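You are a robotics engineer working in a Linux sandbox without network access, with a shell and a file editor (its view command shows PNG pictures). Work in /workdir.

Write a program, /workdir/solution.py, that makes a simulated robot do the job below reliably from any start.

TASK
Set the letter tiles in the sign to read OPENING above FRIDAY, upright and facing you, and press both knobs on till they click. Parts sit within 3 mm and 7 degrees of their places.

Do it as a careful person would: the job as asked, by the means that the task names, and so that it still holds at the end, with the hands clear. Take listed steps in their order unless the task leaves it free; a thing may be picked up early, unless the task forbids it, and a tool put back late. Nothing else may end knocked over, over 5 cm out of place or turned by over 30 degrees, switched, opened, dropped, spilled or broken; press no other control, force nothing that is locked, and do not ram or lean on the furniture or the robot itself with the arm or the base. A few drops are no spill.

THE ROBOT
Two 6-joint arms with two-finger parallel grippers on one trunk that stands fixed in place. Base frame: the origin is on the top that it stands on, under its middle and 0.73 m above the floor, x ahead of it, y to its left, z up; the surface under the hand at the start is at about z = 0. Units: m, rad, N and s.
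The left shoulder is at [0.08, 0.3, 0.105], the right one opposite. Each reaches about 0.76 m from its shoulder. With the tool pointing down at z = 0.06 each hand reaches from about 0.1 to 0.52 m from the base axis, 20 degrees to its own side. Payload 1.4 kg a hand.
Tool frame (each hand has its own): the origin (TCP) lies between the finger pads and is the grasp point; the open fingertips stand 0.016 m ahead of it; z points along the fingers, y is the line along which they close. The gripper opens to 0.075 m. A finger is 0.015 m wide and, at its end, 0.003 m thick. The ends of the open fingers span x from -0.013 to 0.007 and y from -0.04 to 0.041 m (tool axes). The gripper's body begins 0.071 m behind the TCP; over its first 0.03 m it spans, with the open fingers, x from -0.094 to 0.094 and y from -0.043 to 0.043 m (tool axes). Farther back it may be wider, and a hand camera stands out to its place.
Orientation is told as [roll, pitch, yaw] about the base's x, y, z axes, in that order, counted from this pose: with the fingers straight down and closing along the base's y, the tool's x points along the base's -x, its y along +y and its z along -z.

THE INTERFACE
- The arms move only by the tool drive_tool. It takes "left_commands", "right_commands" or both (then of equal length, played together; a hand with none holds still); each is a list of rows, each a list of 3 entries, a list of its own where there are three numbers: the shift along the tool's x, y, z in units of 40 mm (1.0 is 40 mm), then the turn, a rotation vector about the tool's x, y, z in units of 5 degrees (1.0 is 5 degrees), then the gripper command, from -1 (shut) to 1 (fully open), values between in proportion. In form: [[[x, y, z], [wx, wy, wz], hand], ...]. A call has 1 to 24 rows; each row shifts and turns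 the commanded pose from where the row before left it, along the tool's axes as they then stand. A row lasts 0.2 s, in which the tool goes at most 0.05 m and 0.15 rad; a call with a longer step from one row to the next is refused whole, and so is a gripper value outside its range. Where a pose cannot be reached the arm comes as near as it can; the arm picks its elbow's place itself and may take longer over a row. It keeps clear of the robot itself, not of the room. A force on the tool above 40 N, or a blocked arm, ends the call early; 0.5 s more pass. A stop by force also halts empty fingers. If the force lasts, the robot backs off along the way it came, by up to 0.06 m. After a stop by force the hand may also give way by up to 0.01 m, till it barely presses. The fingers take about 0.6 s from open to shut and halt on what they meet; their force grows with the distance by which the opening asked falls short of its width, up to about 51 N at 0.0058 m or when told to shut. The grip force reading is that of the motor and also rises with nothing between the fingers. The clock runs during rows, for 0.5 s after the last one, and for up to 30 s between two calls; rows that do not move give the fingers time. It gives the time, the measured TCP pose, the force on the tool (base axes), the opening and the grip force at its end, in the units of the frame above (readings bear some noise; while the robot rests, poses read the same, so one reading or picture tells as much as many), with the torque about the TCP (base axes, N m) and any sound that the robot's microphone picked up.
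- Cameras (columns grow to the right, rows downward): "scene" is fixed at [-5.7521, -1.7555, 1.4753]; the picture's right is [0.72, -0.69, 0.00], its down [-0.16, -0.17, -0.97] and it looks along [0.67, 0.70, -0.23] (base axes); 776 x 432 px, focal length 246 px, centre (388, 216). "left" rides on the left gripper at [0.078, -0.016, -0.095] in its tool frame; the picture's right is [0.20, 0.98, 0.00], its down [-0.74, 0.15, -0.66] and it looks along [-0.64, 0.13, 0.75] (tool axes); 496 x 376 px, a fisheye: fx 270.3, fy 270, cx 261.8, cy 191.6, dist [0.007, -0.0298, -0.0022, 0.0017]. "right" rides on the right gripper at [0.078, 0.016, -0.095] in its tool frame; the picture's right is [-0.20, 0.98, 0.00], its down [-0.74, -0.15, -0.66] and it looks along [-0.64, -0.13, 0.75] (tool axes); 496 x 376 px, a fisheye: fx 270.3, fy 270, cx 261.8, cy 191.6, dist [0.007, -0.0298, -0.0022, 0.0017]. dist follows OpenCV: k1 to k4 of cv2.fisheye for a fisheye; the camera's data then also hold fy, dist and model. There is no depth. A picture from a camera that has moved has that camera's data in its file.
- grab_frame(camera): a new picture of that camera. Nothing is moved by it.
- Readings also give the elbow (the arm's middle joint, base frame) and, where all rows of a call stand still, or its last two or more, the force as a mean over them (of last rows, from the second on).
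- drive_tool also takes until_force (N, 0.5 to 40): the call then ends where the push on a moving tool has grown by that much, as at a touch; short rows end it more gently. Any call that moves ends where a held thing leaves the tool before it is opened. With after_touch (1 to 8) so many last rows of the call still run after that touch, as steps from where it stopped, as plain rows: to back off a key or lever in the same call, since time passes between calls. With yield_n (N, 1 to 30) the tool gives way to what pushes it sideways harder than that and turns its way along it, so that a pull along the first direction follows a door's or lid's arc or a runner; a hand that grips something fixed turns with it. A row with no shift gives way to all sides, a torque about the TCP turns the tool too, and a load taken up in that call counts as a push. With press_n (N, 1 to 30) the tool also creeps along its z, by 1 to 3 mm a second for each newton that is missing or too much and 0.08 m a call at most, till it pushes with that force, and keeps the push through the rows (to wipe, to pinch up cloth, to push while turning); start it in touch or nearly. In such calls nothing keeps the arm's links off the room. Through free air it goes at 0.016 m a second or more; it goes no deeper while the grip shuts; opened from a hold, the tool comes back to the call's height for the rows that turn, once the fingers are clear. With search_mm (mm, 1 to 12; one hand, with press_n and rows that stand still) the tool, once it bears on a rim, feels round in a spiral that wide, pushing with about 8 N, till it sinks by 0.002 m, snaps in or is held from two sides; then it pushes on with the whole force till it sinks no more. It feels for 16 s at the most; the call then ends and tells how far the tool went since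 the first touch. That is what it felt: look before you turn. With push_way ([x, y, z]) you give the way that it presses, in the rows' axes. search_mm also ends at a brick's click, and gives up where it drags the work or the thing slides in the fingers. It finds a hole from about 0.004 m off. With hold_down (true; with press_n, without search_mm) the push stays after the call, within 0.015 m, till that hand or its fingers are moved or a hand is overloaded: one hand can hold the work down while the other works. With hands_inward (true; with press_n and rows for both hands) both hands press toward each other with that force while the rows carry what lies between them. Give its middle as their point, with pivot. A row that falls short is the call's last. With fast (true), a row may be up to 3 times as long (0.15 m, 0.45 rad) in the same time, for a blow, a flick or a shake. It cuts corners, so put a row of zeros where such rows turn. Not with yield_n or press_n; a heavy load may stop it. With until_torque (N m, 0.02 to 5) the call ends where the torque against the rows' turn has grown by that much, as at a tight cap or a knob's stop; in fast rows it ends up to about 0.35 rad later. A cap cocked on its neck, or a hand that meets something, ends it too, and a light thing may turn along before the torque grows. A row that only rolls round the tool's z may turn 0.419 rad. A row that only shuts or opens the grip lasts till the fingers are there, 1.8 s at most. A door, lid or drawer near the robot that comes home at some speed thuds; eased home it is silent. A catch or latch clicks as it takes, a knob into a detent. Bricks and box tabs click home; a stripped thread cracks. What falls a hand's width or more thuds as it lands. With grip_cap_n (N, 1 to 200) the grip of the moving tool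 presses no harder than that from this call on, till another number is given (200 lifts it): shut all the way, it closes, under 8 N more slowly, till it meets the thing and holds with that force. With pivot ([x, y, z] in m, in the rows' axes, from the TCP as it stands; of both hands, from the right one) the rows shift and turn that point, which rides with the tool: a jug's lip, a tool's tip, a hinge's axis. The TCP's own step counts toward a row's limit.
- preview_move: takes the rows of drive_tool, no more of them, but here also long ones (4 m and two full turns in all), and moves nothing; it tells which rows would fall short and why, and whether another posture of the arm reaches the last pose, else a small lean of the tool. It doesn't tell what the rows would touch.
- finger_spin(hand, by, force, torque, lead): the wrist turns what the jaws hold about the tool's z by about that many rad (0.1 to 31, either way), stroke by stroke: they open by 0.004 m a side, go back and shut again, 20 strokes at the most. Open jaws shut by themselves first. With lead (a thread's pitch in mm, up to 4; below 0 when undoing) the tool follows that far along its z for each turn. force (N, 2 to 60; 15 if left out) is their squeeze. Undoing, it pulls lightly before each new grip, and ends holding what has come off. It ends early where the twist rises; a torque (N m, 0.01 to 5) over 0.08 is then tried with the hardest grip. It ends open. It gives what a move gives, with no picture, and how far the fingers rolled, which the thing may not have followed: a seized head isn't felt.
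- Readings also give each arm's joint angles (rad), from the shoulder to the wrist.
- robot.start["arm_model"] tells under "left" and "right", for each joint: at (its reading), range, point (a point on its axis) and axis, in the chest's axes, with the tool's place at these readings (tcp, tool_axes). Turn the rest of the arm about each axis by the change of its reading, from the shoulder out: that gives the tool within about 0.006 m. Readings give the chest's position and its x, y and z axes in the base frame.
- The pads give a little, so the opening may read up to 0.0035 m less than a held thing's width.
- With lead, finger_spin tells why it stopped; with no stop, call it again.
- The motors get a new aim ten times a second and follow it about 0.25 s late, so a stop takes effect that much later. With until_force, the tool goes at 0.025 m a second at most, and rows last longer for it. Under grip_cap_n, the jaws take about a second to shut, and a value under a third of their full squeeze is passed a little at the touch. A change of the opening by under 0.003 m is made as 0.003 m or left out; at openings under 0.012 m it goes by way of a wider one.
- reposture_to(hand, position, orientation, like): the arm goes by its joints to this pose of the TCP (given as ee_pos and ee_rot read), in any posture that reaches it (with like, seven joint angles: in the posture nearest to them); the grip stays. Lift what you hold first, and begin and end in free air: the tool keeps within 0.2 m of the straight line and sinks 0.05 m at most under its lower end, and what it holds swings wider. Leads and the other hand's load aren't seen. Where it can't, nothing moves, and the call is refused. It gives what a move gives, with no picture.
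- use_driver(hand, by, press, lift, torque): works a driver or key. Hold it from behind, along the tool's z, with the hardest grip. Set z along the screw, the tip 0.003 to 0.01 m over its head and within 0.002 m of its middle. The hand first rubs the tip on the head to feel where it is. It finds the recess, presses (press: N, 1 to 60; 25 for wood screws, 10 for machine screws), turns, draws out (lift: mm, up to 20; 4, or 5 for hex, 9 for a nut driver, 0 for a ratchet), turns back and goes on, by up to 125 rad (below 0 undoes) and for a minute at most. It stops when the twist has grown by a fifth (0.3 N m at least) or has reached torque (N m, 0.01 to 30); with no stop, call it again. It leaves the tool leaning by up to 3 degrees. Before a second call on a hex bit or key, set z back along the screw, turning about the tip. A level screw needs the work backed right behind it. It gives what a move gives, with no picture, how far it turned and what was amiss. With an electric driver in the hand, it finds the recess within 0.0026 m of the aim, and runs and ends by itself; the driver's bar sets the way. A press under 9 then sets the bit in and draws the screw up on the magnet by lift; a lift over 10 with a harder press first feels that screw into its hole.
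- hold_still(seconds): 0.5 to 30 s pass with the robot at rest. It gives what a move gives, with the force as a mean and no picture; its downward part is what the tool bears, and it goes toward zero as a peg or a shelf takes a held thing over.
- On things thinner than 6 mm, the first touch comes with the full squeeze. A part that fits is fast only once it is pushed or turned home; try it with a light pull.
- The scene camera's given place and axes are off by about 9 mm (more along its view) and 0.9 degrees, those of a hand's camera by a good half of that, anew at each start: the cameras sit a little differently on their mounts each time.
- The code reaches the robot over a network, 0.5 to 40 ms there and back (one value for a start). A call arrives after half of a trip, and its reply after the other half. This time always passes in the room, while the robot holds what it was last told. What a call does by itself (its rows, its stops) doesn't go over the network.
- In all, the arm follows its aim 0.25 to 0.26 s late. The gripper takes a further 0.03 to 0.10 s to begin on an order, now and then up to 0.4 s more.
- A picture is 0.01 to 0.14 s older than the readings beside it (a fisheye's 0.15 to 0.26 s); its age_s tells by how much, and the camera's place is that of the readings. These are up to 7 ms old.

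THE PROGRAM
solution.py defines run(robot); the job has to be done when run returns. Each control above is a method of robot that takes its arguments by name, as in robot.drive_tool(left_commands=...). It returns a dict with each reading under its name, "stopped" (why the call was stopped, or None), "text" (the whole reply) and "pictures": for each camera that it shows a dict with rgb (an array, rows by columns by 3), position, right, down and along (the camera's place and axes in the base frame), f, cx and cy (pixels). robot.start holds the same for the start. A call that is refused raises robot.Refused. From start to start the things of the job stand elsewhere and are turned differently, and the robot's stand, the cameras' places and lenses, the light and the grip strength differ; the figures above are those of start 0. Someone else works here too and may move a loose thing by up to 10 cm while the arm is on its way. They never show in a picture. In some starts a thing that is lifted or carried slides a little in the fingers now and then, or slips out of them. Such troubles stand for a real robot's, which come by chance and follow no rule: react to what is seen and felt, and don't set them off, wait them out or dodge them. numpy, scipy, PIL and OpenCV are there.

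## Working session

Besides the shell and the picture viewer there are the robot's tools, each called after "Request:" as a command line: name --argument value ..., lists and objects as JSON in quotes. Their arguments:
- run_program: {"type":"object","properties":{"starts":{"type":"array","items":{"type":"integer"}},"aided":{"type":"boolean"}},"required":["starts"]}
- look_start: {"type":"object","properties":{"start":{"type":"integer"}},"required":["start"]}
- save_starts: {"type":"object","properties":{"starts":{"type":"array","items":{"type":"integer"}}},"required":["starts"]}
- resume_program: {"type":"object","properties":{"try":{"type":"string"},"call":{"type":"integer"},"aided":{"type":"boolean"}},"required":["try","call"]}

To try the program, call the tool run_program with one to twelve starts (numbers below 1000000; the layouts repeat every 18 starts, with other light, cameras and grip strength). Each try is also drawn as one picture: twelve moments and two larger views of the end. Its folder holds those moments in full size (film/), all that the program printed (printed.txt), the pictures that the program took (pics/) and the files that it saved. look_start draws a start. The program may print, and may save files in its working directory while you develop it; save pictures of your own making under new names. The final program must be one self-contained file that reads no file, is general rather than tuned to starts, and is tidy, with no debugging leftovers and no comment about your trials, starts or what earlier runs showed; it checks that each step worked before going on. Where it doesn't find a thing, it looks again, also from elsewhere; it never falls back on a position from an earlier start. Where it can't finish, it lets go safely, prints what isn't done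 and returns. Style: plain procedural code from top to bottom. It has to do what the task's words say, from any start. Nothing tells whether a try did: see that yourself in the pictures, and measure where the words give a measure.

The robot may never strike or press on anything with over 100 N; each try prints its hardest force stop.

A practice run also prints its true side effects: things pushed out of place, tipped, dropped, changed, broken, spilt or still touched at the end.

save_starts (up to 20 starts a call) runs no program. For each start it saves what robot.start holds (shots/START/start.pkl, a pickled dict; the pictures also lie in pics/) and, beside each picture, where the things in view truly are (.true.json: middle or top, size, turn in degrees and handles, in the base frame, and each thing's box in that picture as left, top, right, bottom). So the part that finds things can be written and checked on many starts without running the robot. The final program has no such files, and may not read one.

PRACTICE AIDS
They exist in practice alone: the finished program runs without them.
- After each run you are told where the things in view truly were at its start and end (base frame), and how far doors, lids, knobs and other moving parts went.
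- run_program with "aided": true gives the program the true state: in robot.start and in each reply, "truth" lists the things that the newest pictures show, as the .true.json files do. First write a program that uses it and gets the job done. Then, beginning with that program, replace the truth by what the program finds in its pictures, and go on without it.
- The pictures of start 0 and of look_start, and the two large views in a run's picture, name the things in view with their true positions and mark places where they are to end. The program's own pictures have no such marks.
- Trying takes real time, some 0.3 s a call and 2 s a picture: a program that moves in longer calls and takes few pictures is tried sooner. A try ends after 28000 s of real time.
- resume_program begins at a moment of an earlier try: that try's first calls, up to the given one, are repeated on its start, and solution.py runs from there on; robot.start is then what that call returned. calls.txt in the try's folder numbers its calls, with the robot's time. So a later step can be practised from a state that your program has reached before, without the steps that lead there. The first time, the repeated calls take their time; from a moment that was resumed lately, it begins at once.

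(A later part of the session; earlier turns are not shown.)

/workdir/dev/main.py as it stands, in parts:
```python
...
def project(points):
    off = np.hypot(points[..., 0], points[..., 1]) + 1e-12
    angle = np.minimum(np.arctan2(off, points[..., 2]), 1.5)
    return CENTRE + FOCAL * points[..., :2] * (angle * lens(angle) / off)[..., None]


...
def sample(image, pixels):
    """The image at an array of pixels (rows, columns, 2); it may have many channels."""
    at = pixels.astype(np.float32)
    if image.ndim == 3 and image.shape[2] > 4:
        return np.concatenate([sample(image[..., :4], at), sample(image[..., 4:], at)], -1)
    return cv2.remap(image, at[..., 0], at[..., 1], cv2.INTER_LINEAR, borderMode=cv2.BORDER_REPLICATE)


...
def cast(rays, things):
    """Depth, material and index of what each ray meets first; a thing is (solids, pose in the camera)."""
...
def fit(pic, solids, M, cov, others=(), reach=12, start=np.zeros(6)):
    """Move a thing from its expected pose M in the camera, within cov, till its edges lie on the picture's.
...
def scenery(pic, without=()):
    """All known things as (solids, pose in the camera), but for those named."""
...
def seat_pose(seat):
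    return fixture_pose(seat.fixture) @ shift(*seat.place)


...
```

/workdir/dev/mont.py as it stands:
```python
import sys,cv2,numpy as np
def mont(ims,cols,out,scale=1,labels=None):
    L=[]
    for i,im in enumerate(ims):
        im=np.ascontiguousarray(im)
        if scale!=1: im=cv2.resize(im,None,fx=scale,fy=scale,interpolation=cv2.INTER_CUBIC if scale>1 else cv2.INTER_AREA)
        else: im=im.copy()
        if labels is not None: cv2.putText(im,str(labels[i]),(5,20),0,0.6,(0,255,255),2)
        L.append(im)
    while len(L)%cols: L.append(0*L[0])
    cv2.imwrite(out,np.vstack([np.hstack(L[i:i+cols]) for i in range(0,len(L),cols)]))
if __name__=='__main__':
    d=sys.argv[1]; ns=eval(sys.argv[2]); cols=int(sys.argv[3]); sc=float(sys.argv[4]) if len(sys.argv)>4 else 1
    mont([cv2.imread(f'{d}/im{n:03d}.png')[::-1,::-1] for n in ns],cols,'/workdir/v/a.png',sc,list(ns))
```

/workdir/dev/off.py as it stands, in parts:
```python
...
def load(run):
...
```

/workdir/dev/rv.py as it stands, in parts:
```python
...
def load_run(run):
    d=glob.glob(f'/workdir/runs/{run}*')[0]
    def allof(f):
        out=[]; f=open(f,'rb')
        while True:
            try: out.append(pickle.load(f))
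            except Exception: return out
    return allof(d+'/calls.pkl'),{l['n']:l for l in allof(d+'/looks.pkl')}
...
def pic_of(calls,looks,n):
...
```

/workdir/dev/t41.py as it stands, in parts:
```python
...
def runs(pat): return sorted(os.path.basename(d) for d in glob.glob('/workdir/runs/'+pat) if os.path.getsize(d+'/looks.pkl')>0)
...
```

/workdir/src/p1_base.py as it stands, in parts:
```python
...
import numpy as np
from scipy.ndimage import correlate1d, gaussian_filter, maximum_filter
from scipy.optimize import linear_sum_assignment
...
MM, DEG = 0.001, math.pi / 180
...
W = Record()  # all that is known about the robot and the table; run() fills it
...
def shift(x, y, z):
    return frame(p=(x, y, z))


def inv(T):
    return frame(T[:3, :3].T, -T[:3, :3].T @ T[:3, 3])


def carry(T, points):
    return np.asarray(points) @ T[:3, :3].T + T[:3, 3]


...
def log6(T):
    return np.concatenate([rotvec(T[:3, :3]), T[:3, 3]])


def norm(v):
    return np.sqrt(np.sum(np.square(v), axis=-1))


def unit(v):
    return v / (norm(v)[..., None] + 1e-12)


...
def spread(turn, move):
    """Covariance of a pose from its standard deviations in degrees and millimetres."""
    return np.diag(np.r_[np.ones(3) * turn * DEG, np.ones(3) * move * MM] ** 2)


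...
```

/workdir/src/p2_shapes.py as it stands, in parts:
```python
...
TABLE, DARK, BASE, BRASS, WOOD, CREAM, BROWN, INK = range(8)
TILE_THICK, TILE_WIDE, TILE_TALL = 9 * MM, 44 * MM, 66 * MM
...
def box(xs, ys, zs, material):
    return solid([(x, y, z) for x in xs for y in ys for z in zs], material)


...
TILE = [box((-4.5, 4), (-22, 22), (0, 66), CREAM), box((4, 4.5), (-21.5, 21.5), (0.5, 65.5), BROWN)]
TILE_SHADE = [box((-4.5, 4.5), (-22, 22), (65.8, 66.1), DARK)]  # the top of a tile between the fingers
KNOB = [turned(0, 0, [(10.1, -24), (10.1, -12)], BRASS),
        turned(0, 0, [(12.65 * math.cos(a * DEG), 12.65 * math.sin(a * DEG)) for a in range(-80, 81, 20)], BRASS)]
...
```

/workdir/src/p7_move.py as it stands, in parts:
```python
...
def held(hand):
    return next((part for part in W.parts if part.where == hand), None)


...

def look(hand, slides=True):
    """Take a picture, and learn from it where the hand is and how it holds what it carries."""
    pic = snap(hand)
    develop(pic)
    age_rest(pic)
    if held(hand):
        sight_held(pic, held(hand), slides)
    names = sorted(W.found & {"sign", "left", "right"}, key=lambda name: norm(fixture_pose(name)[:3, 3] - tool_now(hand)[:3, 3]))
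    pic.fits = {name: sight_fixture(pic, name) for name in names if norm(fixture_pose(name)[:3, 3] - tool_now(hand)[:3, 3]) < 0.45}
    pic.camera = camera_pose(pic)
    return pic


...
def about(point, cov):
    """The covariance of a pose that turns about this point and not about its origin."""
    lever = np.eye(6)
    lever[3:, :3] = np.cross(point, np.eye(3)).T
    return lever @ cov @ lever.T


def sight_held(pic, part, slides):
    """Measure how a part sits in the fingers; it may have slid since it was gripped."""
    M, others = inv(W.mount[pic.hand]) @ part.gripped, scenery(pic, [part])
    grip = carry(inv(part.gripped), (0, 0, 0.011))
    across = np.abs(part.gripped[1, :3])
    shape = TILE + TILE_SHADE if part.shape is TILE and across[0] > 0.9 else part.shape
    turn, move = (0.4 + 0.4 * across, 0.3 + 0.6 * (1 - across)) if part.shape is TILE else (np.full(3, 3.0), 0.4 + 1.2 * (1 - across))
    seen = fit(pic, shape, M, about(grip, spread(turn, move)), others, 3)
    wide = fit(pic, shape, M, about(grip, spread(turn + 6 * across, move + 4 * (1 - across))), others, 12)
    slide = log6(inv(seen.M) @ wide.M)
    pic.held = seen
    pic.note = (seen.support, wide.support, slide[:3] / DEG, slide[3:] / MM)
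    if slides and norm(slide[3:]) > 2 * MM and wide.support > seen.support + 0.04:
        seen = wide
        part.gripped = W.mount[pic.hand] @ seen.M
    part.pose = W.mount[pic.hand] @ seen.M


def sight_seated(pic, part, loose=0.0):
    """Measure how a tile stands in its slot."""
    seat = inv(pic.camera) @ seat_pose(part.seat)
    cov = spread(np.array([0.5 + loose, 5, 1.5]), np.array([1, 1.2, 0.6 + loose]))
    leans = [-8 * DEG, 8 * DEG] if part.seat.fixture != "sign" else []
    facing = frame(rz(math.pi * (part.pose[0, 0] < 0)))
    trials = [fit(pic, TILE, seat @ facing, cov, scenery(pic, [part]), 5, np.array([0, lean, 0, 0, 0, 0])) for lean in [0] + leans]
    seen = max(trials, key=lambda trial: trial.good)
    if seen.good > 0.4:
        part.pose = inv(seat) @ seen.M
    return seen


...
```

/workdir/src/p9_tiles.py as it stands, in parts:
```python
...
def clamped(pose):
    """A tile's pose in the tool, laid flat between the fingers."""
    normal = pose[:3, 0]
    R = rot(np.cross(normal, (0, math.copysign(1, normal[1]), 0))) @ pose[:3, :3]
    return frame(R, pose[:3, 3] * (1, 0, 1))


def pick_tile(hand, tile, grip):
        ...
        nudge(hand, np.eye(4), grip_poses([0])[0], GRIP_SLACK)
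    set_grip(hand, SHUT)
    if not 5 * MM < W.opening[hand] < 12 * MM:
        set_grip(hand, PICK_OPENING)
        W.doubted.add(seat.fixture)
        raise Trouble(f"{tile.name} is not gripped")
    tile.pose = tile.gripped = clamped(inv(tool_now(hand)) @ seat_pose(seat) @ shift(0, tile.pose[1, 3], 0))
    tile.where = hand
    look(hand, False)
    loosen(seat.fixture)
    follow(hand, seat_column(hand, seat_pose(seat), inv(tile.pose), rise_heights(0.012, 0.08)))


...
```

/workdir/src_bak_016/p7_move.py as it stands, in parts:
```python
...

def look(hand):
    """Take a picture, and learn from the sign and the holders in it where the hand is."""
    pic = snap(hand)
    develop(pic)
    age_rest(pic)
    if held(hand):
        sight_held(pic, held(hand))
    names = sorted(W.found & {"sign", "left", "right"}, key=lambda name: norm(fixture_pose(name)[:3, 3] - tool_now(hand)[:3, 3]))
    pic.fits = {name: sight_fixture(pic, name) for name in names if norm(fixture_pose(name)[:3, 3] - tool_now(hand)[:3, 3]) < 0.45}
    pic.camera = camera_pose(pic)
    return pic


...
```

```bash
cd /workdir; cat src/p9k_knobs.py; cat dev/t45.py; cat dev/st.py
```

```text
# ---------------------------------------------------------------- planning the knobs' ways

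MOUNT_OPENING = 33 * MM


def finger_tips(opening):
    return np.array([(x, k * (opening / MM / 2 + 2.6), 16) for x in (-5.5, 5.9) for k in (-1, 1)]) * MM


def level_grip(point, height, heading, pitch, lean, opening):
    """The tool's pose for gripping a thing about a point at some height over the table, as deep as the table lets it."""
    R = rz(heading) @ rx(lean * DEG) @ ry(-pitch * DEG) @ DOWN
    drop = -(finger_tips(opening) + (2 * MM, 0, -16 * MM)) @ R[2]
    depth = min(11 * MM, (height - 1 * MM - drop.max()) / -R[2, 2])
    return frame(R, point) @ shift(2 * MM, 0, depth - 16 * MM), depth


def standing(pose):
    return pose[2, 2] > 0.7


def knob_grip(pose, grip):
    """A grip is (quarter turns from the knob's axis, pitch, lean, play): even quarters take the ball, odd ones both ends.

    Gives the tool's pose, the opening, and how far the fingers reach past the knob's middle.
    """
    quarter, pitch, lean, play = grip
    along = pose[:3, 0] if standing(pose) else pose[:3, 2]
    by_ends = round(quarter) % 2 and not standing(pose)
    opening = 2 * BALL_RADIUS + 12.5 * MM * by_ends + play * MM
    T, depth = level_grip(carry(pose, (0, 0, -6 * MM * by_ends)), BALL_RADIUS + 12 * MM * standing(pose),
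                          math.atan2(along[1], along[0]) + quarter * math.pi / 2, pitch, lean, opening)
    return T, opening, depth


def over(hand, T, heights, slack=1 * DEG):
    """Tool poses straight above T."""
    poses = column(hand, T, T[:3, 3], T[:3, 1], heights, slack)
    if not poses:
        raise Trouble(f"the {hand} arm does not reach")
    return poses


def hold_cost(hand, room, T, balls):
    """How awkward it is to bring the tool down to this pose; inf if it can't be done."""
    if spare(joints_for(hand, T)) < 4 * DEG:
        return math.inf
    poses = column(hand, T, T[:3, 3], T[:3, 1], [0.004, 0.018, 0.034, 0.05])
    if len(poses) < 4 or tilt_between(T, poses[1]) > 5 * DEG:
        return math.inf
    joints = [joints_for(hand, pose) for pose in poses]
    clear = min(arm_gap(room, hand, q, balls) + 0.2 * (pose[2, 3] - T[2, 3]) for q, pose in zip(joints, poses))
    body = min(arm_gap(room, hand, q, balls[balls[:, 2] < -0.06]) for q in joints[:2])
    radius = norm((T[:3, 3] - foot(hand))[:2])
    if clear < -4 * MM or body < 2 * MM:
        return math.inf
    return (0.08 * max(0, 5.5 - clear / MM) ** 2 + 0.04 * max(0, 12 - body / MM) + 0.03 * max(0, 12 - spare(joints[0]) / DEG)
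            + 0.01 * tilt_between(T, poses[-1]) / DEG + 6 * max(0, radius - 0.42) + 30 * max(0, 0.16 - radius))


def post_hold(hand, post, grip):
    """The best turn for a knob on this post when the tool is at this pose in the knob's frame: cost and turn."""
    room, balls = obstacles(hand, [part for part in W.parts if part.where == "loose"]), hand_balls(hand, MOUNT_OPENING)
    trials = []
    for yaw in np.arange(36) * 10 * DEG:
        T = seat_pose(post) @ frame(rz(yaw), (0, 0, 0.002)) @ grip
        q = joints_for(hand, T)
        if spare(q) > 5 * DEG and spare(joints_for(hand, shift(0, 0, 0.04) @ T)) > 3 * DEG:
            body, tips = arm_gap(room, hand, q, balls[balls[:, 2] < -0.02]), gap(room, T, balls)
            cost = 0.06 * max(0, 15 - body / MM) + 0.08 * max(0, 4 - tips / MM) + 0.03 * max(0, 15 - spare(q) / DEG)
            cost += 0.15 * abs(q[5]) + 0.15 * abs(q[4] - math.pi / 2) + 3 * max(0, norm((T[:3, 3] - foot(hand))[:2]) - 0.45)
            trials.append((cost if body > 5 * MM and tips > -3 * MM else math.inf, frame(rz(yaw))))
    return min(trials, key=lambda trial: trial[0], default=(math.inf, None))


def knob_picks(knob, pose, grips):
    """The ways to pick up a knob at this pose, the best first, as (cost, hand, grip)."""
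    picks, things = [], world_things(0.04, [knob])
    for hand in SIDE:
        room = obstacles(hand, [knob])
        for grip in grips:
            quarter, pitch, lean, play = grip
            T, opening, depth = knob_grip(pose, grip)
            cost = hold_cost(hand, room, T, hand_balls(hand, opening)) if depth > 4.5 * MM else math.inf
            if cost < math.inf:
                cost += 0.02 * abs(lean) + 0.02 * max(0, pitch) + 0.05 * (14 - play) + 0.1 * max(0, 8 - depth / MM)
                cost += 0.3 * (round(quarter) % 2) + abs(quarter - round(quarter))
                cost += sum(norm(place - pose[:3, 3]) < 0.02 and tried[:3] == (hand, quarter, pitch) for place, tried in knob.failed)
                seen = [view_quality(hand, shift(0, 0, rise) @ T, carry(pose, KNOB_BALLS[:, :3]), UP, things) > 0 for rise in (0.024, 0.06)]
                picks.append((cost + 2 - 1.5 * seen[0].mean() - 0.5 * seen[1].mean(), hand, grip))
    return sorted(picks, key=lambda pick: pick[0])


def free_posts():
    return [post for post in W.posts if not occupant(post)]


def post_cost(hand, post, pose, grip):
    key = (hand, post.name, grip, standing(pose))
    if key not in W.costs:
        W.costs[key] = post_hold(hand, post, inv(pose) @ knob_grip(pose, grip)[0])[0]
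    return W.costs[key]


def best_mounting(knob, pose):
    """The cheapest way from this pose straight onto a post, turning the knob upright on the way: cost, hand, grip, post."""
    grips = [(0, -36, lean, 14) for lean in (0, -10, 10)]
    if standing(pose):
        grips = [(quarter / 2, pitch, 0, 14) for quarter in range(8) for pitch in (0, 20)]
    return min(((cost + post_cost(hand, post, pose, grip), hand, grip, post)
                for cost, hand, grip in knob_picks(knob, pose, grips)[:6] for post in free_posts()),
               key=lambda trial: trial[0], default=(math.inf, None, None, None))


def free_spots(part):
    """Places on the table, well apart, with room around them and within easy reach."""
    radius = np.hypot(TABLE_POINTS[:, 0] - 0.06, np.abs(TABLE_POINTS[:, 1]) - 0.3)
    clear = clearance(as_room(table_blocks([part])), TABLE_POINTS)
    usable = (on_table(TABLE_POINTS) > 0.8) & (TABLE_POINTS[:, 0] > 0.14) & (radius > 0.16) & (radius < 0.43) & (clear > 0.035)
    spots = []
    for k in np.argsort(0.3 * np.abs(radius - 0.23) - np.minimum(clear, 0.1)):
        if usable[k] and all(norm(TABLE_POINTS[k] - spot) > 0.055 for spot in spots):
            spots.append(TABLE_POINTS[k])
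    return spots[:30]


def onward_cost(knob, pose):
    """What it takes to get a knob from this pose onto a post, at once or after one more shift."""
    lying = resting_poses(KNOB, pose[:3, 3])[0]
    hands = [hand for hand in SIDE if any(post_cost(hand, post, lying, (0, -36, 0, 14)) < 1.5 for post in free_posts())]
    away = min(norm(pose[:3, 3] - foot(hand)) for hand in hands or SIDE)
    return min(best_mounting(knob, pose)[0], 2.5 + 10 * max(0, away - 0.38))


def best_shift(knob, least_gap=0.0):
    """The cheapest way to lay a knob down elsewhere so that it can go on a post from there: cost, hand, grip, new pose."""
    grips = [(quarter, pitch, lean, play) for quarter in (0, 0.8, 1, 1.2, 2, 2.8, 3, 3.2) for pitch in (0, -18, 18, -36, 36)
             for lean in (0, -10, 10, -20, 20) for play in (14, 7)]
    picks = knob_picks(knob, knob.pose, grips)
    picks = [pick for hand in SIDE for pick in [pick for pick in picks if pick[1] == hand][:6]]
    stances = [pose for spot in free_spots(knob) if picks and gap_to_sign(spot) > least_gap
               for pose in resting_poses(KNOB, spot) if standing(pose) == standing(knob.pose)]
    onward = [onward_cost(knob, pose) for pose in stances]
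    best, rooms = (math.inf, None, None, None), {hand: obstacles(hand, [knob]) for hand in SIDE}
    for k in np.argsort(onward):
        for cost, hand, grip in picks:
            if cost + onward[k] < best[0]:
                T, opening, _ = knob_grip(stances[k], grip)
                cost += onward[k] + hold_cost(hand, rooms[hand], T, hand_balls(hand, opening + 0.004))
                best = min(best, (cost, hand, grip, stances[k]), key=lambda trial: trial[0])
    return best


def gap_to_sign(point):
    return clearance(as_room(fixture_blocks("sign")), point[None])[0]


# ---------------------------------------------------------------- carrying knobs

KNOB_SLACK = np.array([3 * DEG, 3 * DEG, 2 * DEG, 2 * MM, 1 * MM, 1 * MM])
PEG_SLACK = np.array([2 * DEG, 2 * DEG, 10 * DEG, 0.6 * MM, 0.6 * MM, 1.5 * MM])
PEG = 12 * MM


def touch_down(hand, T):
    """Lower the tool to about pose T, till it or its load rests on something. Tells whether it does."""
    for depth in np.array([1, 5, 9]) * MM:
        follow(hand, over(hand, T, [-depth], 0), 0.005, False)
        note("  down", depth / MM, (tool_now(hand)[2, 3] - T[2, 3]) / MM, W.reply[hand + "_wrist_force"])
        if W.reply[hand + "_wrist_force"][2] > 4 or tool_now(hand)[2, 3] - T[2, 3] + depth > 5 * MM:
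            return True
    return False


def pick_knob(hand, knob, grip):
    """Take a loose knob, looking at it again on the way down."""
    def grip_poses(heights):
        return over(hand, knob_grip(knob.pose, grip)[0], heights)

    def offset(height):
        return log6(inv(grip_poses([height])[0]) @ tool_now(hand))

    def check(radius, needed=True):
        before = knob.pose
        if not sight_loose([look(hand)], knob, 0.16 if needed else 0.03):
            quality = view_quality(hand, tool_now(hand), carry(before, KNOB_BALLS[:, :3]), UP, world_things(opening, [knob]))
            if not needed or quality.min() == 0:
                return
            knob.where = "lost"
            raise Trouble(f"{knob.name} is not where it was")
        if standing(knob.pose):
            knob.pose[:3, :3] = before[:3, :3] if standing(before) else np.eye(3)
        if norm(knob.pose[:3, 3] - before[:3, 3]) > radius or knob.pose[:3, 2] @ before[:3, 2] < math.cos(15 * DEG):
            raise Trouble(f"{knob.name} lies otherwise than thought")

    park(OTHER[hand])
    W.grip[hand] = opening = knob_grip(knob.pose, grip)[1]
    knob.failed.append((knob.pose[:3, 3], (hand,) + grip))
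    travel(hand, joints_or_trouble(hand, grip_poses(rise_heights(0, 0.06))[-1]))
    check(0.015)
    follow(hand, grip_poses(rise_heights(0.026, 0.045))[::-1])
    check(0.008)
    if abs(offset(0.026)[4]) > (grip[3] / 2 - 3) * MM:
        nudge(hand, np.eye(4), grip_poses([0.026])[0], KNOB_SLACK)
    follow(hand, grip_poses([0.006, 0.015])[::-1], 0.008, False)
    if W.reply[hand + "_wrist_force"][2] > 4 or touch_down(hand, grip_poses([0])[0]):
        learn_height(hand, finger_tips(opening), floor_at(knob.pose[:3, 3]))
    check(0.015, False)
    for _ in range(3):
        note("pick knob", offset(0) / ([DEG] * 3 + [MM] * 3))
        if (np.abs(offset(0)) < 1.7 * KNOB_SLACK).all() or offset(0)[5] < -9 * MM:
            break
        nudge(hand, np.eye(4), grip_poses([0])[0], KNOB_SLACK, False)
    if offset(0)[5] > -6 * MM:
        set_grip(hand, SHUT)
    note("gripped", W.opening[hand] / MM)
    if abs(W.opening[hand] + 1 * MM - opening + grip[3] * MM) > 3.5 * MM:
        set_grip(hand, opening)
        raise Trouble(f"{knob.name} is not gripped")
    knob.failed.pop()
    knob.pose = inv(tool_now(hand)) @ knob.pose
    knob.pose[1, 3] = 0 if abs(knob.pose[1, 2]) < 0.7 else math.copysign(6 * MM, knob.pose[1, 2])
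    knob.gripped, knob.where = knob.pose, hand
    follow(hand, over(hand, tool_now(hand), rise_heights(0.012, 0.06), 0))
    pic = look(hand)
    note("held", log6(inv(knob.gripped) @ knob.pose)[:3] / DEG, knob.pose[:3, 3] / MM, pic.held.good, pic.held.count, *pic.note)


def lay_down(hand, part, T):
    """Put what the hand holds down on the table, with the tool about at pose T."""
    def height(tool):
        return carry(tool @ part.pose, np.concatenate([piece.points for piece in part.shape]))[:, 2].min()

    travel(hand, joints_or_trouble(hand, over(hand, T, rise_heights(0, 0.05), 0)[-1]))
    look(hand)
    T = shift(0, 0, -height(T)) @ T
    follow(hand, over(hand, T, rise_heights(0.008, 0.035), 0)[::-1])
    touch_down(hand, T)
    ease(hand)
    part.pose, part.where = tool_now(hand) @ part.pose, "loose"
    set_grip(hand, W.opening[hand] + 12 * MM)
    follow(hand, over(hand, tool_now(hand), rise_heights(0.012, 0.06), 0))
    if not sight_loose([look(hand)], part):
        part.where = "lost"


def lay_aside(hand, part):
    """Put what the hand holds down at any free place that it reaches."""
    room, balls = obstacles(hand), hand_balls(hand, W.opening[hand] + 12 * MM)
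    stances = [pose @ inv(part.pose) for spot in free_spots(part) for pose in resting_poses(part.shape, spot)]
    stances += [tool_pose(spot + 0.02 * UP, heading) for spot in free_spots(part) for heading in np.arange(-90, 91, 45) * DEG]
    costs = [hold_cost(hand, room, T, balls) + 2 * (k >= len(stances) - 5 * len(free_spots(part))) for k, T in enumerate(stances)]
    if min(costs, default=math.inf) == math.inf:
        raise Trouble(f"there is no place for {part.name}")
    lay_down(hand, part, stances[np.argmin(costs)])


def sight_mounted(pic, knob):
    """Whether the picture shows a knob on its post."""
    M = inv(pic.camera) @ seat_pose(knob.seat)
    seen = fit(pic, KNOB, M, spread(1.5, np.array([1.5, 1.5, 3])), scenery(pic, [knob]), 8)
    note("mounted", log6(inv(M) @ seen.M)[3:] / MM, seen.good, seen.count, seen.support, overlap(pic, knob, seen.M))
    return seen.good > 0.45 or overlap(pic, knob, seen.M) > 0.6


def mount_knob(hand, knob, post):
    """Slip the knob in the hand over the peg of a post, and let go."""
    def goal(height, aside):
        return seat_pose(post) @ shift(*aside, height) @ turn

    def offset():
        return carry(inv(seat_pose(post)) @ tool_now(hand) @ knob.pose, (0, 0, -COLLAR_END)) + COLLAR_END * UP

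    def aim(height, aside, free=True):
        nudge(hand, knob.pose @ shift(0, 0, -COLLAR_END), goal(height, aside) @ shift(0, 0, -COLLAR_END), PEG_SLACK, free)
        note("  aimed", height / MM, offset() / MM, W.reply[hand + "_wrist_force"])

    cost, turn = post_hold(hand, post, inv(knob.pose))
    if cost == math.inf:
        raise Trouble(f"the {hand} arm does not reach {post.name}")
    travel(hand, joints_or_trouble(hand, goal(0.04, (0, 0)) @ inv(knob.pose)))
    look_at(hand, "sign")
    note("above", offset() / MM)
    ahead = unit(((turn @ inv(knob.pose))[:2, 2]))
    for along, across in ((0, 0), (0, 0), (2.5, 0), (-2.5, 0), (0, 2), (0, -2), (4.5, 0), (-4.5, 0)):
        aside = (along * ahead + across * ahead[::-1] * (-1, 1)) * MM
        aim(PEG + 12 * MM, aside)
        if norm(offset()[:2] - aside) > 5 * MM:
            aim(PEG + 10 * MM, aside)
        pic = look_at(hand, "sign")
        note("near", offset() / MM, pic.held.good, pic.held.support, pic.fits["sign"].good, *pic.note)
        for _ in range(4):
            if norm(offset()[:2] - aside) < 1.2 * MM and offset()[2] < PEG + 6 * MM:
                break
            aim(PEG + 4 * MM, aside)
        aim(PEG - 7 * MM, aside, False)
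        aim(0, aside, False)
        look(hand)
        note("down", offset() / MM)
        if offset()[2] < PEG / 2 and norm(offset()[:2]) < 7 * MM:
            break
    else:
        raise Trouble(f"{knob.name} does not go onto {post.name}")
    knob.where, knob.seat, knob.pose = "seated", post, np.eye(4)
    set_grip(hand, MOUNT_OPENING)
    follow(hand, over(hand, tool_now(hand), [0.012, 0.025, 0.04], 0))
    sight_mounted(look(hand), knob)


def press_knob(knob):
    """Press a knob home with the tips of the nearly shut fingers, till it clicks."""
    def press_pose(heading, pitch, height):
        return tool_pose(seat_pose(knob.seat)[:3, 3] + height * UP, heading, pitch) @ shift(0, 0, -0.029)

    trials = []
    for hand in SIDE:
        room, balls = obstacles(hand, [knob]), hand_balls(hand, 0.008)
        radial = math.atan2(*(seat_pose(knob.seat)[:3, 3] - foot(hand))[1::-1])
        for aside, pitch in itertools.product(np.arange(-60, 61, 30) * DEG, np.arange(5, 36, 5) * DEG):
            joints = [joints_for(hand, press_pose(radial + aside, pitch, height)) for height in (0, 0.025)]
            if min(map(spare, joints)) > 3 * DEG and arm_gap(room, hand, joints[0], balls) > 8 * MM:
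                trials.append((abs(pitch - 7 * DEG) + 0.1 * abs(aside), hand, (radial + aside, pitch)))
    if not trials:
        raise Trouble(f"neither arm reaches {knob.seat.name}")
    _, hand, way = min(trials)
    park(OTHER[hand])
    W.grip[hand] = 0.008
    travel(hand, joints_or_trouble(hand, press_pose(*way, 0.025)))
    for force in (24, 30):
        if not sight_mounted(look_at(hand, "sign"), knob):
            knob.pose, knob.where = seat_pose(knob.seat), "lost"
            raise Trouble(f"{knob.name} is not on {knob.seat.name}")
        for _ in range(4):
            nudge(hand, np.eye(4), press_pose(*way, 0.007), GRIP_SLACK * (1, 1, 3, 0.5, 1, 1))
            if norm((inv(press_pose(*way, 0.007)) @ tool_now(hand))[:3, 3] * (1, 1, 0.5)) < 2 * MM:
                break
        nudge(hand, np.eye(4), press_pose(*way, -0.002), GRIP_SLACK * (1, 1, 3, 0.5, 1, 1), False)
        note("tips", (inv(press_pose(*way, 0)) @ tool_now(hand))[:3, 3] / MM, W.reply[hand + "_wrist_force"], np.array(way) / DEG)
        play({hand: [W.command[hand]] * 12}, press_n=force)
        note("pressed", (inv(press_pose(*way, 0)) @ tool_now(hand))[:3, 3] / MM, W.reply[hand + "_wrist_force"])
        knob.clicked = W.clicks > sum(other.clicked for other in W.knobs)
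        W.command[hand] = W.q[hand].copy()
        follow(hand, over(hand, tool_now(hand), [0.015, 0.03, 0.045], 0), free=False)
        W.adrift.add(hand)
        resync(hand)
        follow(hand, [press_pose(*way, height) for height in (0.012, 0.03)])
        if knob.clicked:
            return
    raise Trouble(f"{knob.name} does not click")


def shift_knob(knob, hand, grip, pose):
    print(f"{knob.name}: to a better place with the {hand} hand")
    note(str(grip), pose[:3, 3] / MM)
    pick_knob(hand, knob, grip)
    lay_down(hand, knob, knob_grip(pose, grip)[0])


def advance_knob(knob):
    """Do the next thing that a knob needs: find it, shift it, put it on a post or press it."""
    if knob.where in SIDE:
        lay_aside(knob.where, knob)
    elif knob.where == "lost":
        search(knob)
    elif knob.where == "seated":
        press_knob(knob)
    else:
        cost, hand, grip, post = best_mounting(knob, knob.pose)
        shifting = best_shift(knob) if cost > 1 else (math.inf,)
        note("costs", cost, shifting[0])
        if shifting[0] + 0.6 < cost:
            shift_knob(knob, *shifting[1:])
        elif cost < math.inf:
            print(f"{knob.name}: to {post.name} with the {hand} hand")
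            pick_knob(hand, knob, grip)
            mount_knob(hand, knob, post)
        else:
            knob.where = "lost"
            raise Trouble(f"there is no way to take {knob.name}")


from off import *
from scipy.ndimage import maximum_filter1d
D=pickle.load(open('/tmp/prof.pkl','rb')); line=''
for d in D:
    s,v,sharp,hidden,cream=d['prof']
    ok=~maximum_filter1d(hidden,25)|(s<2)&(not 0)
    sc=sharp*ok; k=np.argmax(sc); sc2=sc*(abs(s-s[k])>2)
    if d['first']: line=f"{d['run'][-3:]} {d['n']:4d} {d['name'][-1]} "
    line+=f" {s[k]:5.1f}({sc[k]:.1f}/{sc2.max():.1f})"
    if d['last']: print(line[:130].ljust(100),d['seat'],(d['off'][3:]/MM).round(1),(d['off'][0]/DEG).round(1))
"""Restore planning state from a run's look."""
from rv import *
def restore(run,n):
    calls,looks=load_run(run); n=max(k for k in looks if k<=n)
    pic=pic_of(calls,looks,n); W.costs={}; W.misses=[]
    rep=[c[2] for c in calls[:n+1] if isinstance(c[2],dict) and 'left_joint angles' in c[2]][-1]
    W.q={h:np.delete(rep[h+'_joint angles'],2) for h in SIDE}; W.opening={h:rep[h+'_opening'] for h in SIDE}; W.grip=dict(W.opening)
    W.command={h:W.q[h].copy() for h in SIDE}
    W.table=np.ones((len(GRID_X),len(GRID_Y)))
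    for p in W.parts: p.failed=[]; p.gripped=p.pose; p.letter=p.name[-1] if p.name.startswith('tile') else None
    W.knobs=[p for p in W.parts if p.shape is KNOB]; W.tiles=[p for p in W.parts if p.shape is TILE]
    return calls,looks,pic
def parked(): W.q={h:HOME.copy() for h in SIDE}
def plan_view(marks=(),k=700):
    im=np.full((int(0.8*k),int(1.7*k),3),255,np.uint8)
    def px(p): return (int((0.85-p[1])*k),int((0.72-p[0])*k))
    for T,h in table_blocks():
        pts=carry(T,np.array([(a,b,c) for a in(-1,1) for b in(-1,1) for c in(-1,1)])*h)
        cv2.polylines(im,[cv2.convexHull(np.int32([px(p) for p in pts]))],True,(0,0,0),1)
    for p,c in marks: cv2.circle(im,px(p),3,c,-1)
    return im
```

```bash
cd /workdir; cat dev/t44.py; cat dev/rv.py; cat dev/off.py | head -60; cat dev/t41.py; ls runs | tail -15; du -sh runs; df -h /workdir | tail -1
```

```text
from t41 import *
from scipy.ndimage import gaussian_filter1d
def corner(pic,M,others):
    near=np.sign(carry(inv(M),np.zeros(3))[1])
    s=np.arange(-8,28,0.25); x=np.linspace(-3,3,7)
    P=carry(M,np.stack(np.broadcast_arrays(x[None],near*22,66-s[:,None]),-1)*MM)
    v=sample(pic.root,project(P)).mean((1,2))
    hidden=cast(unit(P[:,3]),others[1:])[0]<norm(P[:,3])
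    sharp=-gaussian_filter1d(v,2.2,order=2)*16
    cream=sample(pic.chance,project(P))[...,[CREAM,WOOD]].sum(-1).mean(1)
    return s,v,sharp,hidden,cream
out=[]
for run in runs('018*'):
    calls,looks=load_run(run); ns=sorted(looks); ref=None
    for i,n in enumerate(ns):
        l=looks[n]; h=[k for k,p in enumerate(l['parts']) if p[2]==l['hand'] and p[1]]
        if not h: ref=None; continue
        if run=='018_start136' and n>370: break
        pic=pic_of(calls,looks,n); part=W.parts[h[0]]
        first=ref is None
        if first: ref=part.pose
        nxt=looks[ns[i+1]]['parts'][h[0]]; last=nxt[2]=='seated'
        off=None
        if last:
            seat=[s for s in W.seats if s.name==nxt[3]][0]
            off=log6(inv(seat_pose(seat))@pic.camera@inv(W.mount[pic.hand])@ref)
        M=inv(W.mount[pic.hand])@ref
        out.append(dict(run=run,n=n,first=first,last=last,off=off,prof=corner(pic,M,scenery(pic,[part])),name=part.name,seat=nxt[3],eye=carry(inv(M),np.zeros(3))))
pickle.dump(out,open('/tmp/prof.pkl','wb'))
"""Review a live run."""
from off import *
import glob
def load_run(run):
    d=glob.glob(f'/workdir/runs/{run}*')[0]
    def allof(f):
        out=[]; f=open(f,'rb')
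        while True:
            try: out.append(pickle.load(f))
            except Exception: return out
    return allof(d+'/calls.pkl'),{l['n']:l for l in allof(d+'/looks.pkl')}
def image_of(calls,n): return cv2.imdecode(calls[n][2]['png'],1)[::-1,::-1].copy()
_pal={}
def pic_of(calls,looks,n):
    l=looks[n]; make_seats()
    if id(calls) not in _pal:
        first=min(looks)
        _pal[id(calls)]={h:make_palette([image_of(calls,k) for k in range(first) if calls[k][0]=='grab_frame' and calls[k][1]['camera']==h]) for h in SIDE}
    W.palette=_pal[id(calls)]
    W.state,W.cov,W.mount,W.found=l['state'].copy(),l['cov'].astype(float),l['mount'],set(l['found'])
    W.posture={h:l['q'] for h in SIDE}
    seats={s.name:s for s in W.seats+W.posts}
    W.parts=[Record(name=a,shape=TILE if t else KNOB,where=w,seat=seats.get(s),pose=p.copy()) for a,t,w,s,p in l['parts']]
    pic=Record(hand=l['hand'],image=image_of(calls,n),q=l['q'],lag=l['lag'],opening=l['opening'],gripper=hand_shape(l['opening']),camera=l['camera'],n=n)
    develop(pic); return pic
def label(im,t):
    cv2.putText(im,str(t),(5,18),0,0.6,(0,255,255),2); return im
def overlay(pic,scale=1):
    th=scenery(pic); return label(draw(pic,th[1:],scale,th[:1]),pic.n)
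if __name__=='__main__':
    calls,looks=load_run(sys.argv[1]); ims=[]
    mode=sys.argv[3] if len(sys.argv)>3 else 'o'
    for n in eval(sys.argv[2]):
        if n not in looks: ims.append(label(image_of(calls,n)[...,::-1].copy(),n)); continue
        pic=pic_of(calls,looks,n)
        if 'r' in mode: ims.append(label((255*(pic.image[...,::-1]/255.)**0.8).astype(np.uint8),n))
        if 'o' in mode: ims.append(overlay(pic))
        if 'c' in mode: ims.append(classes(pic))
    cols=3 if len(ims)!=4 else 2
    while len(ims)%cols: ims.append(ims[0]*0)
    cv2.imwrite('/tmp/v.png',np.vstack([np.hstack(ims[i:i+cols]) for i in range(0,len(ims),cols)]))
import sys,json,time,pickle; sys.path.insert(0,'/workdir/dev')
import build; build.build()
import main
from main import *
from mont import mont
np.set_printoptions(suppress=True,precision=3,linewidth=220)
RUNS={**{s:f'007_start{s}' for s in (0,1,2,3,5,6,7,8,9)},**{s%18:f'008_start{s}' for s in (4,10,11,12,13,14,15,16,35)}}
RUNS=dict(sorted(RUNS.items()))
def load(run):
    P=[];T={}
    for l in open(f'/workdir/runs/{run}/log.jsonl'):
        d=json.loads(l)
        if d['kind']=='move': last=d
        if d['kind']!='pic': continue
        h=d['h']; q=inverse(h,read_pose(d['r'],h)); c=d['cam']
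        C=frame(np.array([-np.array(c['right']),-np.array(c['down']),c['along']]).T,c['position'])
        P.append(Record(hand=h,n=d['n'],tag=d['tag'],q=q,lag=inverse(h,np.array(last['cmd'][h]))-q,opening=d['r'][h+'_opening'],gripper=hand_shape(d['r'][h+'_opening']),
            image=cv2.imread(f'/workdir/runs/{run}/im{d["n"]:03d}.png')[::-1,::-1,::-1].copy(),mount=inv(read_pose(d['r'],h))@C))
        for t in d['truth'] or []: T[(t['name'],tuple(np.round(t['centre'],2)))]=t
    return P,list(T.values())
def draw(pic,things,scale=2,others=(),gamma=0.8):
    im=cv2.resize((255*(pic.image[...,::-1]/255.)**gamma).astype(np.uint8),None,fx=scale,fy=scale,interpolation=cv2.INTER_CUBIC)
    for k,(s,M) in enumerate(things):
        E=outline(s,M,[t for j,t in enumerate(things) if j!=k]+list(others))
        for p,e in zip(project(carry(M,E.points)),E.before!=E.after):
            cv2.circle(im,tuple(np.round(((p+0.5)*scale-0.5)*4).astype(int)),3,(0,255,0) if e else (255,0,255),-1,cv2.LINE_AA,2)
    return im
PAL=np.array([(110,130,110),(40,40,40),(60,50,110),(0,220,255),(80,150,230),(255,255,255),(0,60,140),(0,0,255)],float)
def classes(pic): return (pic.chance@PAL).astype(np.uint8)
def restore(s):
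    P,T=load(RUNS[s]); W.state,W.cov,W.mount,W.found=pickle.load(open(f'/tmp/sv{s}.pkl','rb')); W.parts=[]; W.posture={h:np.zeros(6) for h in SIDE}
    W.palette={h:make_palette([p.image for p in P if p.hand==h]) for h in SIDE}
    for p in P: develop(p)
    return P,T
"""True slide of held things: truth centre in the tool frame, relative to the first look after the grip."""
from rv import *
import os
def runs(pat): return sorted(os.path.basename(d) for d in glob.glob('/workdir/runs/'+pat) if os.path.getsize(d+'/looks.pkl')>0)
def allof(f):
    out=[]; f=open(f,'rb')
    while True:
        try: out.append(pickle.load(f))
        except Exception: return out
if __name__=='__main__':
  for run in runs(sys.argv[1]):
    looks=allof(f'/workdir/runs/{run}/looks.pkl'); first=None; count=0; last=None
    for l in looks:
        h=[p for p in l['parts'] if p[2]==l['hand']]
        if not h or not l['truth']: first=None; continue
        name,tile,_,_,pose=h[0]; tool=l['camera']@inv(l['mount'][l['hand']])
        est=carry(tool@pose,(0,0,0.033) if tile else (0,0,-0.006))
        c=[t for t in l['truth'] if ('tile' in t['name'] and 'holder' not in t['name'] if tile else 'knob' in t['name'])]
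        if not c: continue
        t=min(c,key=lambda t:norm(np.array(t['centre'])-est))
        if norm(np.array(t['centre'])-est)>0.035: continue
        err=(np.array(t['centre'])-est)/MM
        if first is None: first=(pose,err); count+=1; last=0; continue
        moved=log6(inv(first[0])@pose); dz=err[2]-first[1][2]
        if (abs(dz)>3.5 or norm(moved[3:])>3*MM) and last<2:
            last+=1; print(run,l['n'],name,'err',(err-first[1]).round(1),'est moved',(moved[:3]/DEG).round(1),(moved[3:]/MM).round(1),'tilt',t['tilt'])
    print(run,count)
017_start120
017_start121
017_start124
018_start126
018_start127
018_start128
018_start129
018_start130
018_start131
018_start132
018_start133
018_start134
018_start135
018_start136
018_start138
3.8G	runs
/dev/vda        252G  5.5G   76G   7% /
```

```bash
cd /workdir; cp -r src src_bak_018; python3 - <<'E'
import re
p='/workdir/src/p7_move.py'; s=open(p).read()
a=s.index('def sight_held('); b=s.index('def sight_seated(')
s=s[:a]+'''def slide_of(pic, M, others):
    """How far a tile has slid down in the fingers from pose M in the camera: its lit side ends at its shaded top."""
    drops = np.arange(-8, 28, 0.25)
    x, z = np.meshgrid(np.linspace(-3, 3, 7), TILE_TALL / MM - drops)
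    points = carry(M, np.stack([x, np.full(x.shape, math.copysign(22, inv(M)[1, 3])), z], -1) * MM)
    hidden = cast(unit(points[:, 3]), others[1:])[0] < norm(points[:, 3])
    bend = -16 * gaussian_filter1d(sample(pic.root, project(points)).mean((1, 2)), 2.2, order=2)
    bend *= ~maximum_filter(hidden, 25) | (drops < 2)
    drop = drops[bend.argmax()]
    clear = bend.max() > max(0.4, (1.3 + 0.4 * (abs(drop) > 3)) * bend[np.abs(drops - drop) > 2].max())
    pic.note = (drop, bend.max(), bend[np.abs(drops - drop) > 2].max())
    return (drop - 0.75) * MM * clear


def sight_held(pic, part):
    """Measure how a part sits in the fingers; it may have slid since it was gripped."""
    mount, others = W.mount[pic.hand], scenery(pic, [part])
    if part.shape is TILE:
        part.gripped = part.gripped @ shift(0, 0, -slide_of(pic, inv(mount) @ part.gripped, others))
        M = inv(mount) @ part.gripped
        corner = np.array([0, math.copysign(TILE_WIDE / 2, inv(M)[1, 3]), TILE_TALL])
        pic.held = fit(pic, TILE, M, about(corner, spread(np.array([1, 0.4, 0.4]), np.array([0.3, 0.9, 0.2]))), others + [(TILE_SHADE, M)], 3)
    else:
        M, grip, free = inv(mount) @ part.gripped, inv(part.gripped)[:3, 3], 1 - np.abs(part.gripped[1, :3])
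        pic.held = fit(pic, KNOB, M, about(grip, spread(3, 0.4 + 1.2 * free)), others, 3)
        wide = fit(pic, KNOB, M, about(grip, spread(9 - 6 * free, 0.4 + 5.2 * free)), others, 12)
        pic.note = (pic.held.support, wide.support, (inv(pic.held.M) @ wide.M)[:3, 3] / MM)
        if norm((inv(pic.held.M) @ wide.M)[:3, 3]) > 2 * MM and wide.support > pic.held.support + 0.04:
            pic.held, part.gripped = wide, mount @ wide.M
    part.pose = mount @ pic.held.M


'''+s[b:]
s=s.replace('def look(hand, slides=True):','def look(hand):').replace('sight_held(pic, held(hand), slides)','sight_held(pic, held(hand))')
open(p,'w').write(s)
p='/workdir/src/p9_tiles.py'; s=open(p).read(); s=s.replace('look(hand, False)','look(hand)'); open(p,'w').write(s)
p='/workdir/src/p2_shapes.py'; s=open(p).read()
s=s.replace('TILE_SHADE = [box((-4.5, 4.5), (-22, 22), (65.8, 66.1), DARK)]  # the top of a tile between the fingers','TILE_SHADE = [box((-6, 6), (-23, 23), (63, 68), DARK)]  # between the fingers, the top of a tile lies in their shadow')
open(p,'w').write(s)
p='/workdir/src/p1_base.py'; s=open(p).read(); s=s.replace('gaussian_filter, maximum','gaussian_filter, gaussian_filter1d, maximum'); open(p,'w').write(s)
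E
cat > dev/t46.py <<'E'
from t41 import *
out=[]
for run in runs(sys.argv[1]):
    calls,looks=load_run(run); ns=sorted(looks); gripped=None
    for i,n in enumerate(ns[:-1]):
        l=looks[n]; h=[k for k,p in enumerate(l['parts']) if p[2]==l['hand'] and p[1]]
        if not h: gripped=None; continue
        if run=='018_start136' and n>370: break
        pic=pic_of(calls,looks,n); part=W.parts[h[0]]; old=part.pose
        first=gripped is None
        if first: gripped=clamped(part.pose)
        part.gripped=gripped; sight_held(pic,part); gripped=part.gripped
        nxt=looks[ns[i+1]]['parts'][h[0]]; last=nxt[2]=='seated'
        tool=pic.camera@inv(W.mount[pic.hand]); offs=None
        if last:
            seat=[s for s in W.seats if s.name==nxt[3]][0]
            offs=[log6(inv(seat_pose(seat))@tool@p) for p in (old,part.pose)]
        errs=None
        c=[t for t in l['truth'] or [] if 'tile' in t['name'] and 'holder' not in t['name']]
        if c:
            est=[carry(tool@p,(0,0,0.033)) for p in (old,part.pose)]
            t=min(c,key=lambda t:norm(np.array(t['centre'])-est[1]))
            if norm(np.array(t['centre'])-est[1])<0.03: errs=[(np.array(t['centre'])-e)/MM for e in est]
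        out.append(dict(run=run,n=n,first=first,last=last,offs=offs,errs=errs,note=pic.note,name=part.name,seat=nxt[3],pose=part.pose,old=old,good=pic.held.good,count=pic.held.count))
pickle.dump(out,open('/tmp/held.pkl','wb'))
E
cd dev; time python3 t46.py '018*'; cat > t47.py <<'E'
from off import *
D=pickle.load(open('/tmp/held.pkl','rb'))
for k,name in enumerate(('old','new')):
    o=np.array([d['offs'][k] for d in D if d['last']])/([DEG]*3+[MM]*3)
    print(name,'seated mean',o.mean(0),'sd',o.std(0),'max',abs(o).max(0))
    e=np.array([d['errs'][k] for d in D if d['errs']])
    print(name,'truth mean',e.mean(0),'sd',e.std(0),'max',abs(e).max(0))
N=np.array([d['note'] for d in D]); clear=N[:,1]>np.maximum(0.4,(1.3+0.4*(abs(N[:,0])>3))*N[:,2]); print(len(N),clear.mean())
for d,c in zip(D,clear):
    if (abs(d['note'][0]-0.75)>2 and not d['first']) or abs(d['note'][0]-.75)>4 or (d['last'] and (abs(d['offs'][1][5])>3*MM or abs(d['offs'][1][0])>4*DEG)): print(d['run'][-3:],d['n'],d['name'],'first'*d['first'],'last'*d['last'],np.round(d['note'],2),c,d['errs'] and d['errs'][1].round(1),d['offs'] and (d['offs'][1]/([DEG]*3+[MM]*3)).round(1))
E
python3 t47.py
```

```text
old seated mean [-0.139  0.009  0.053 -0.136  0.23   1.004] sd [0.842 1.029 0.36  0.431 1.379 1.625] max [ 4.217  2.574  0.936  1.474  5.045 12.392]
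old truth mean [ 4.867  0.065 -0.088] sd [8.693 3.644 2.418] max [17.918  8.97  17.366]
new seated mean [-0.093 -0.023  0.053 -0.082  0.12   1.121] sd [1.445 1.023 0.379 0.455 1.071 1.373] max [11.32   2.414  0.991  1.535  4.6    7.756]
new truth mean [4.839 0.147 0.411] sd [8.736 3.366 1.075] max [17.866  8.178  7.487]
824 0.9963592233009708
126 123 tile N  last [0.75 2.08 0.33] True [13.6  4.1 -1. ] [0.2 0.7 0.3 0.8 1.8 3. ]
128 236 tile A  last [0.75 1.8  0.25] True [-3.6 -1.2  0.6] [-3.  -0.3  0.1  0.1  0.4  3.5]
129 304 tile R  last [13.    0.81  0.8 ] False [ 5.7  1.  -0.7] [ 0.3 -2.4  0.1  0.1 -0.   0.7]
129 327 tile O  last [0.75 1.11 0.65] True [ 5.3 -0.8 -0.4] [-1.5 -1.6  0.3 -0.5  1.9  3.4]
131 280 tile N   [4.75 1.83 0.37] True [ 2.2 -2.3  0.3] None
131 311 tile N  last [0.   0.53 0.2 ] True [ 2.9 -1.3 -0.3] [-2.1 -1.3  0.1 -0.9  2.6  3.3]
131 386 tile G   [5.5  2.24 0.14] True [ 1.   3.  -0.4] None
131 432 tile O   [4.25 1.2  0.23] True [ 2.1 -2.  -0.7] None
131 473 tile O  last [1.   1.32 0.41] True [ 1.9 -1.3 -0.8] [-3.1 -0.2  0.5 -0.2  0.5  3.9]
133 312 tile A  last [0.75 2.19 0.68] True [15.6  3.5  1.6] [ 4.2 -0.3 -0.1  0.3  0.3  1.5]
134 290 tile E  last [0.75 1.42 0.39] True [ 1.6 -1.5  1.1] [-11.3   0.6  -0.2   0.3  -2.    4.5]
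134 315 tile E  last [0.5  2.39 0.19] True [ 1.  -2.7 -1.3] [ 0.2 -0.3  0.2 -0.6 -1.1  3.3]
135 197 tile E   [9.75 1.29 0.1 ] True [-11.4   1.7  -0.2] None
135 274 tile I  last [1.   1.3  0.14] True [-11.7   0.6  -7.5] [ 7.3 -0.8 -0.1  0.8  4.6  7.8]
135 288 tile D   [4.25 2.42 0.27] True [-12.    1.2  -1. ] None
135 303 tile D  last [1.   2.47 0.28] True [-11.6   2.9  -3.1] [-0.7 -0.7  0.5  0.5 -4.1  3.1]
136 95 tile P   [5.5  1.37 0.28] True [-4.2 -2.3  0.5] None
136 166 tile F   [4.25 1.93 0.39] True [-3.9 -1.3 -0.5] None
136 274 tile R  last [0.75 2.19 0.28] True [-4.6 -3.9  0.2] [ 3.2 -0.2  0.2  0.1 -0.9  3.8]
136 329 tile I   [5.5  1.37 0.33] True [-4.2 -4.   0. ] None
136 350 tile N   [17.25  1.63  0.25] True [-4.4 -3.9 -1.2] None
138 293 tile I   [5.25 1.03 0.25] True [12.2  2.6  1.5] None
real	0m51.678s
user	0m51.293s
sys	0m0.508s
```

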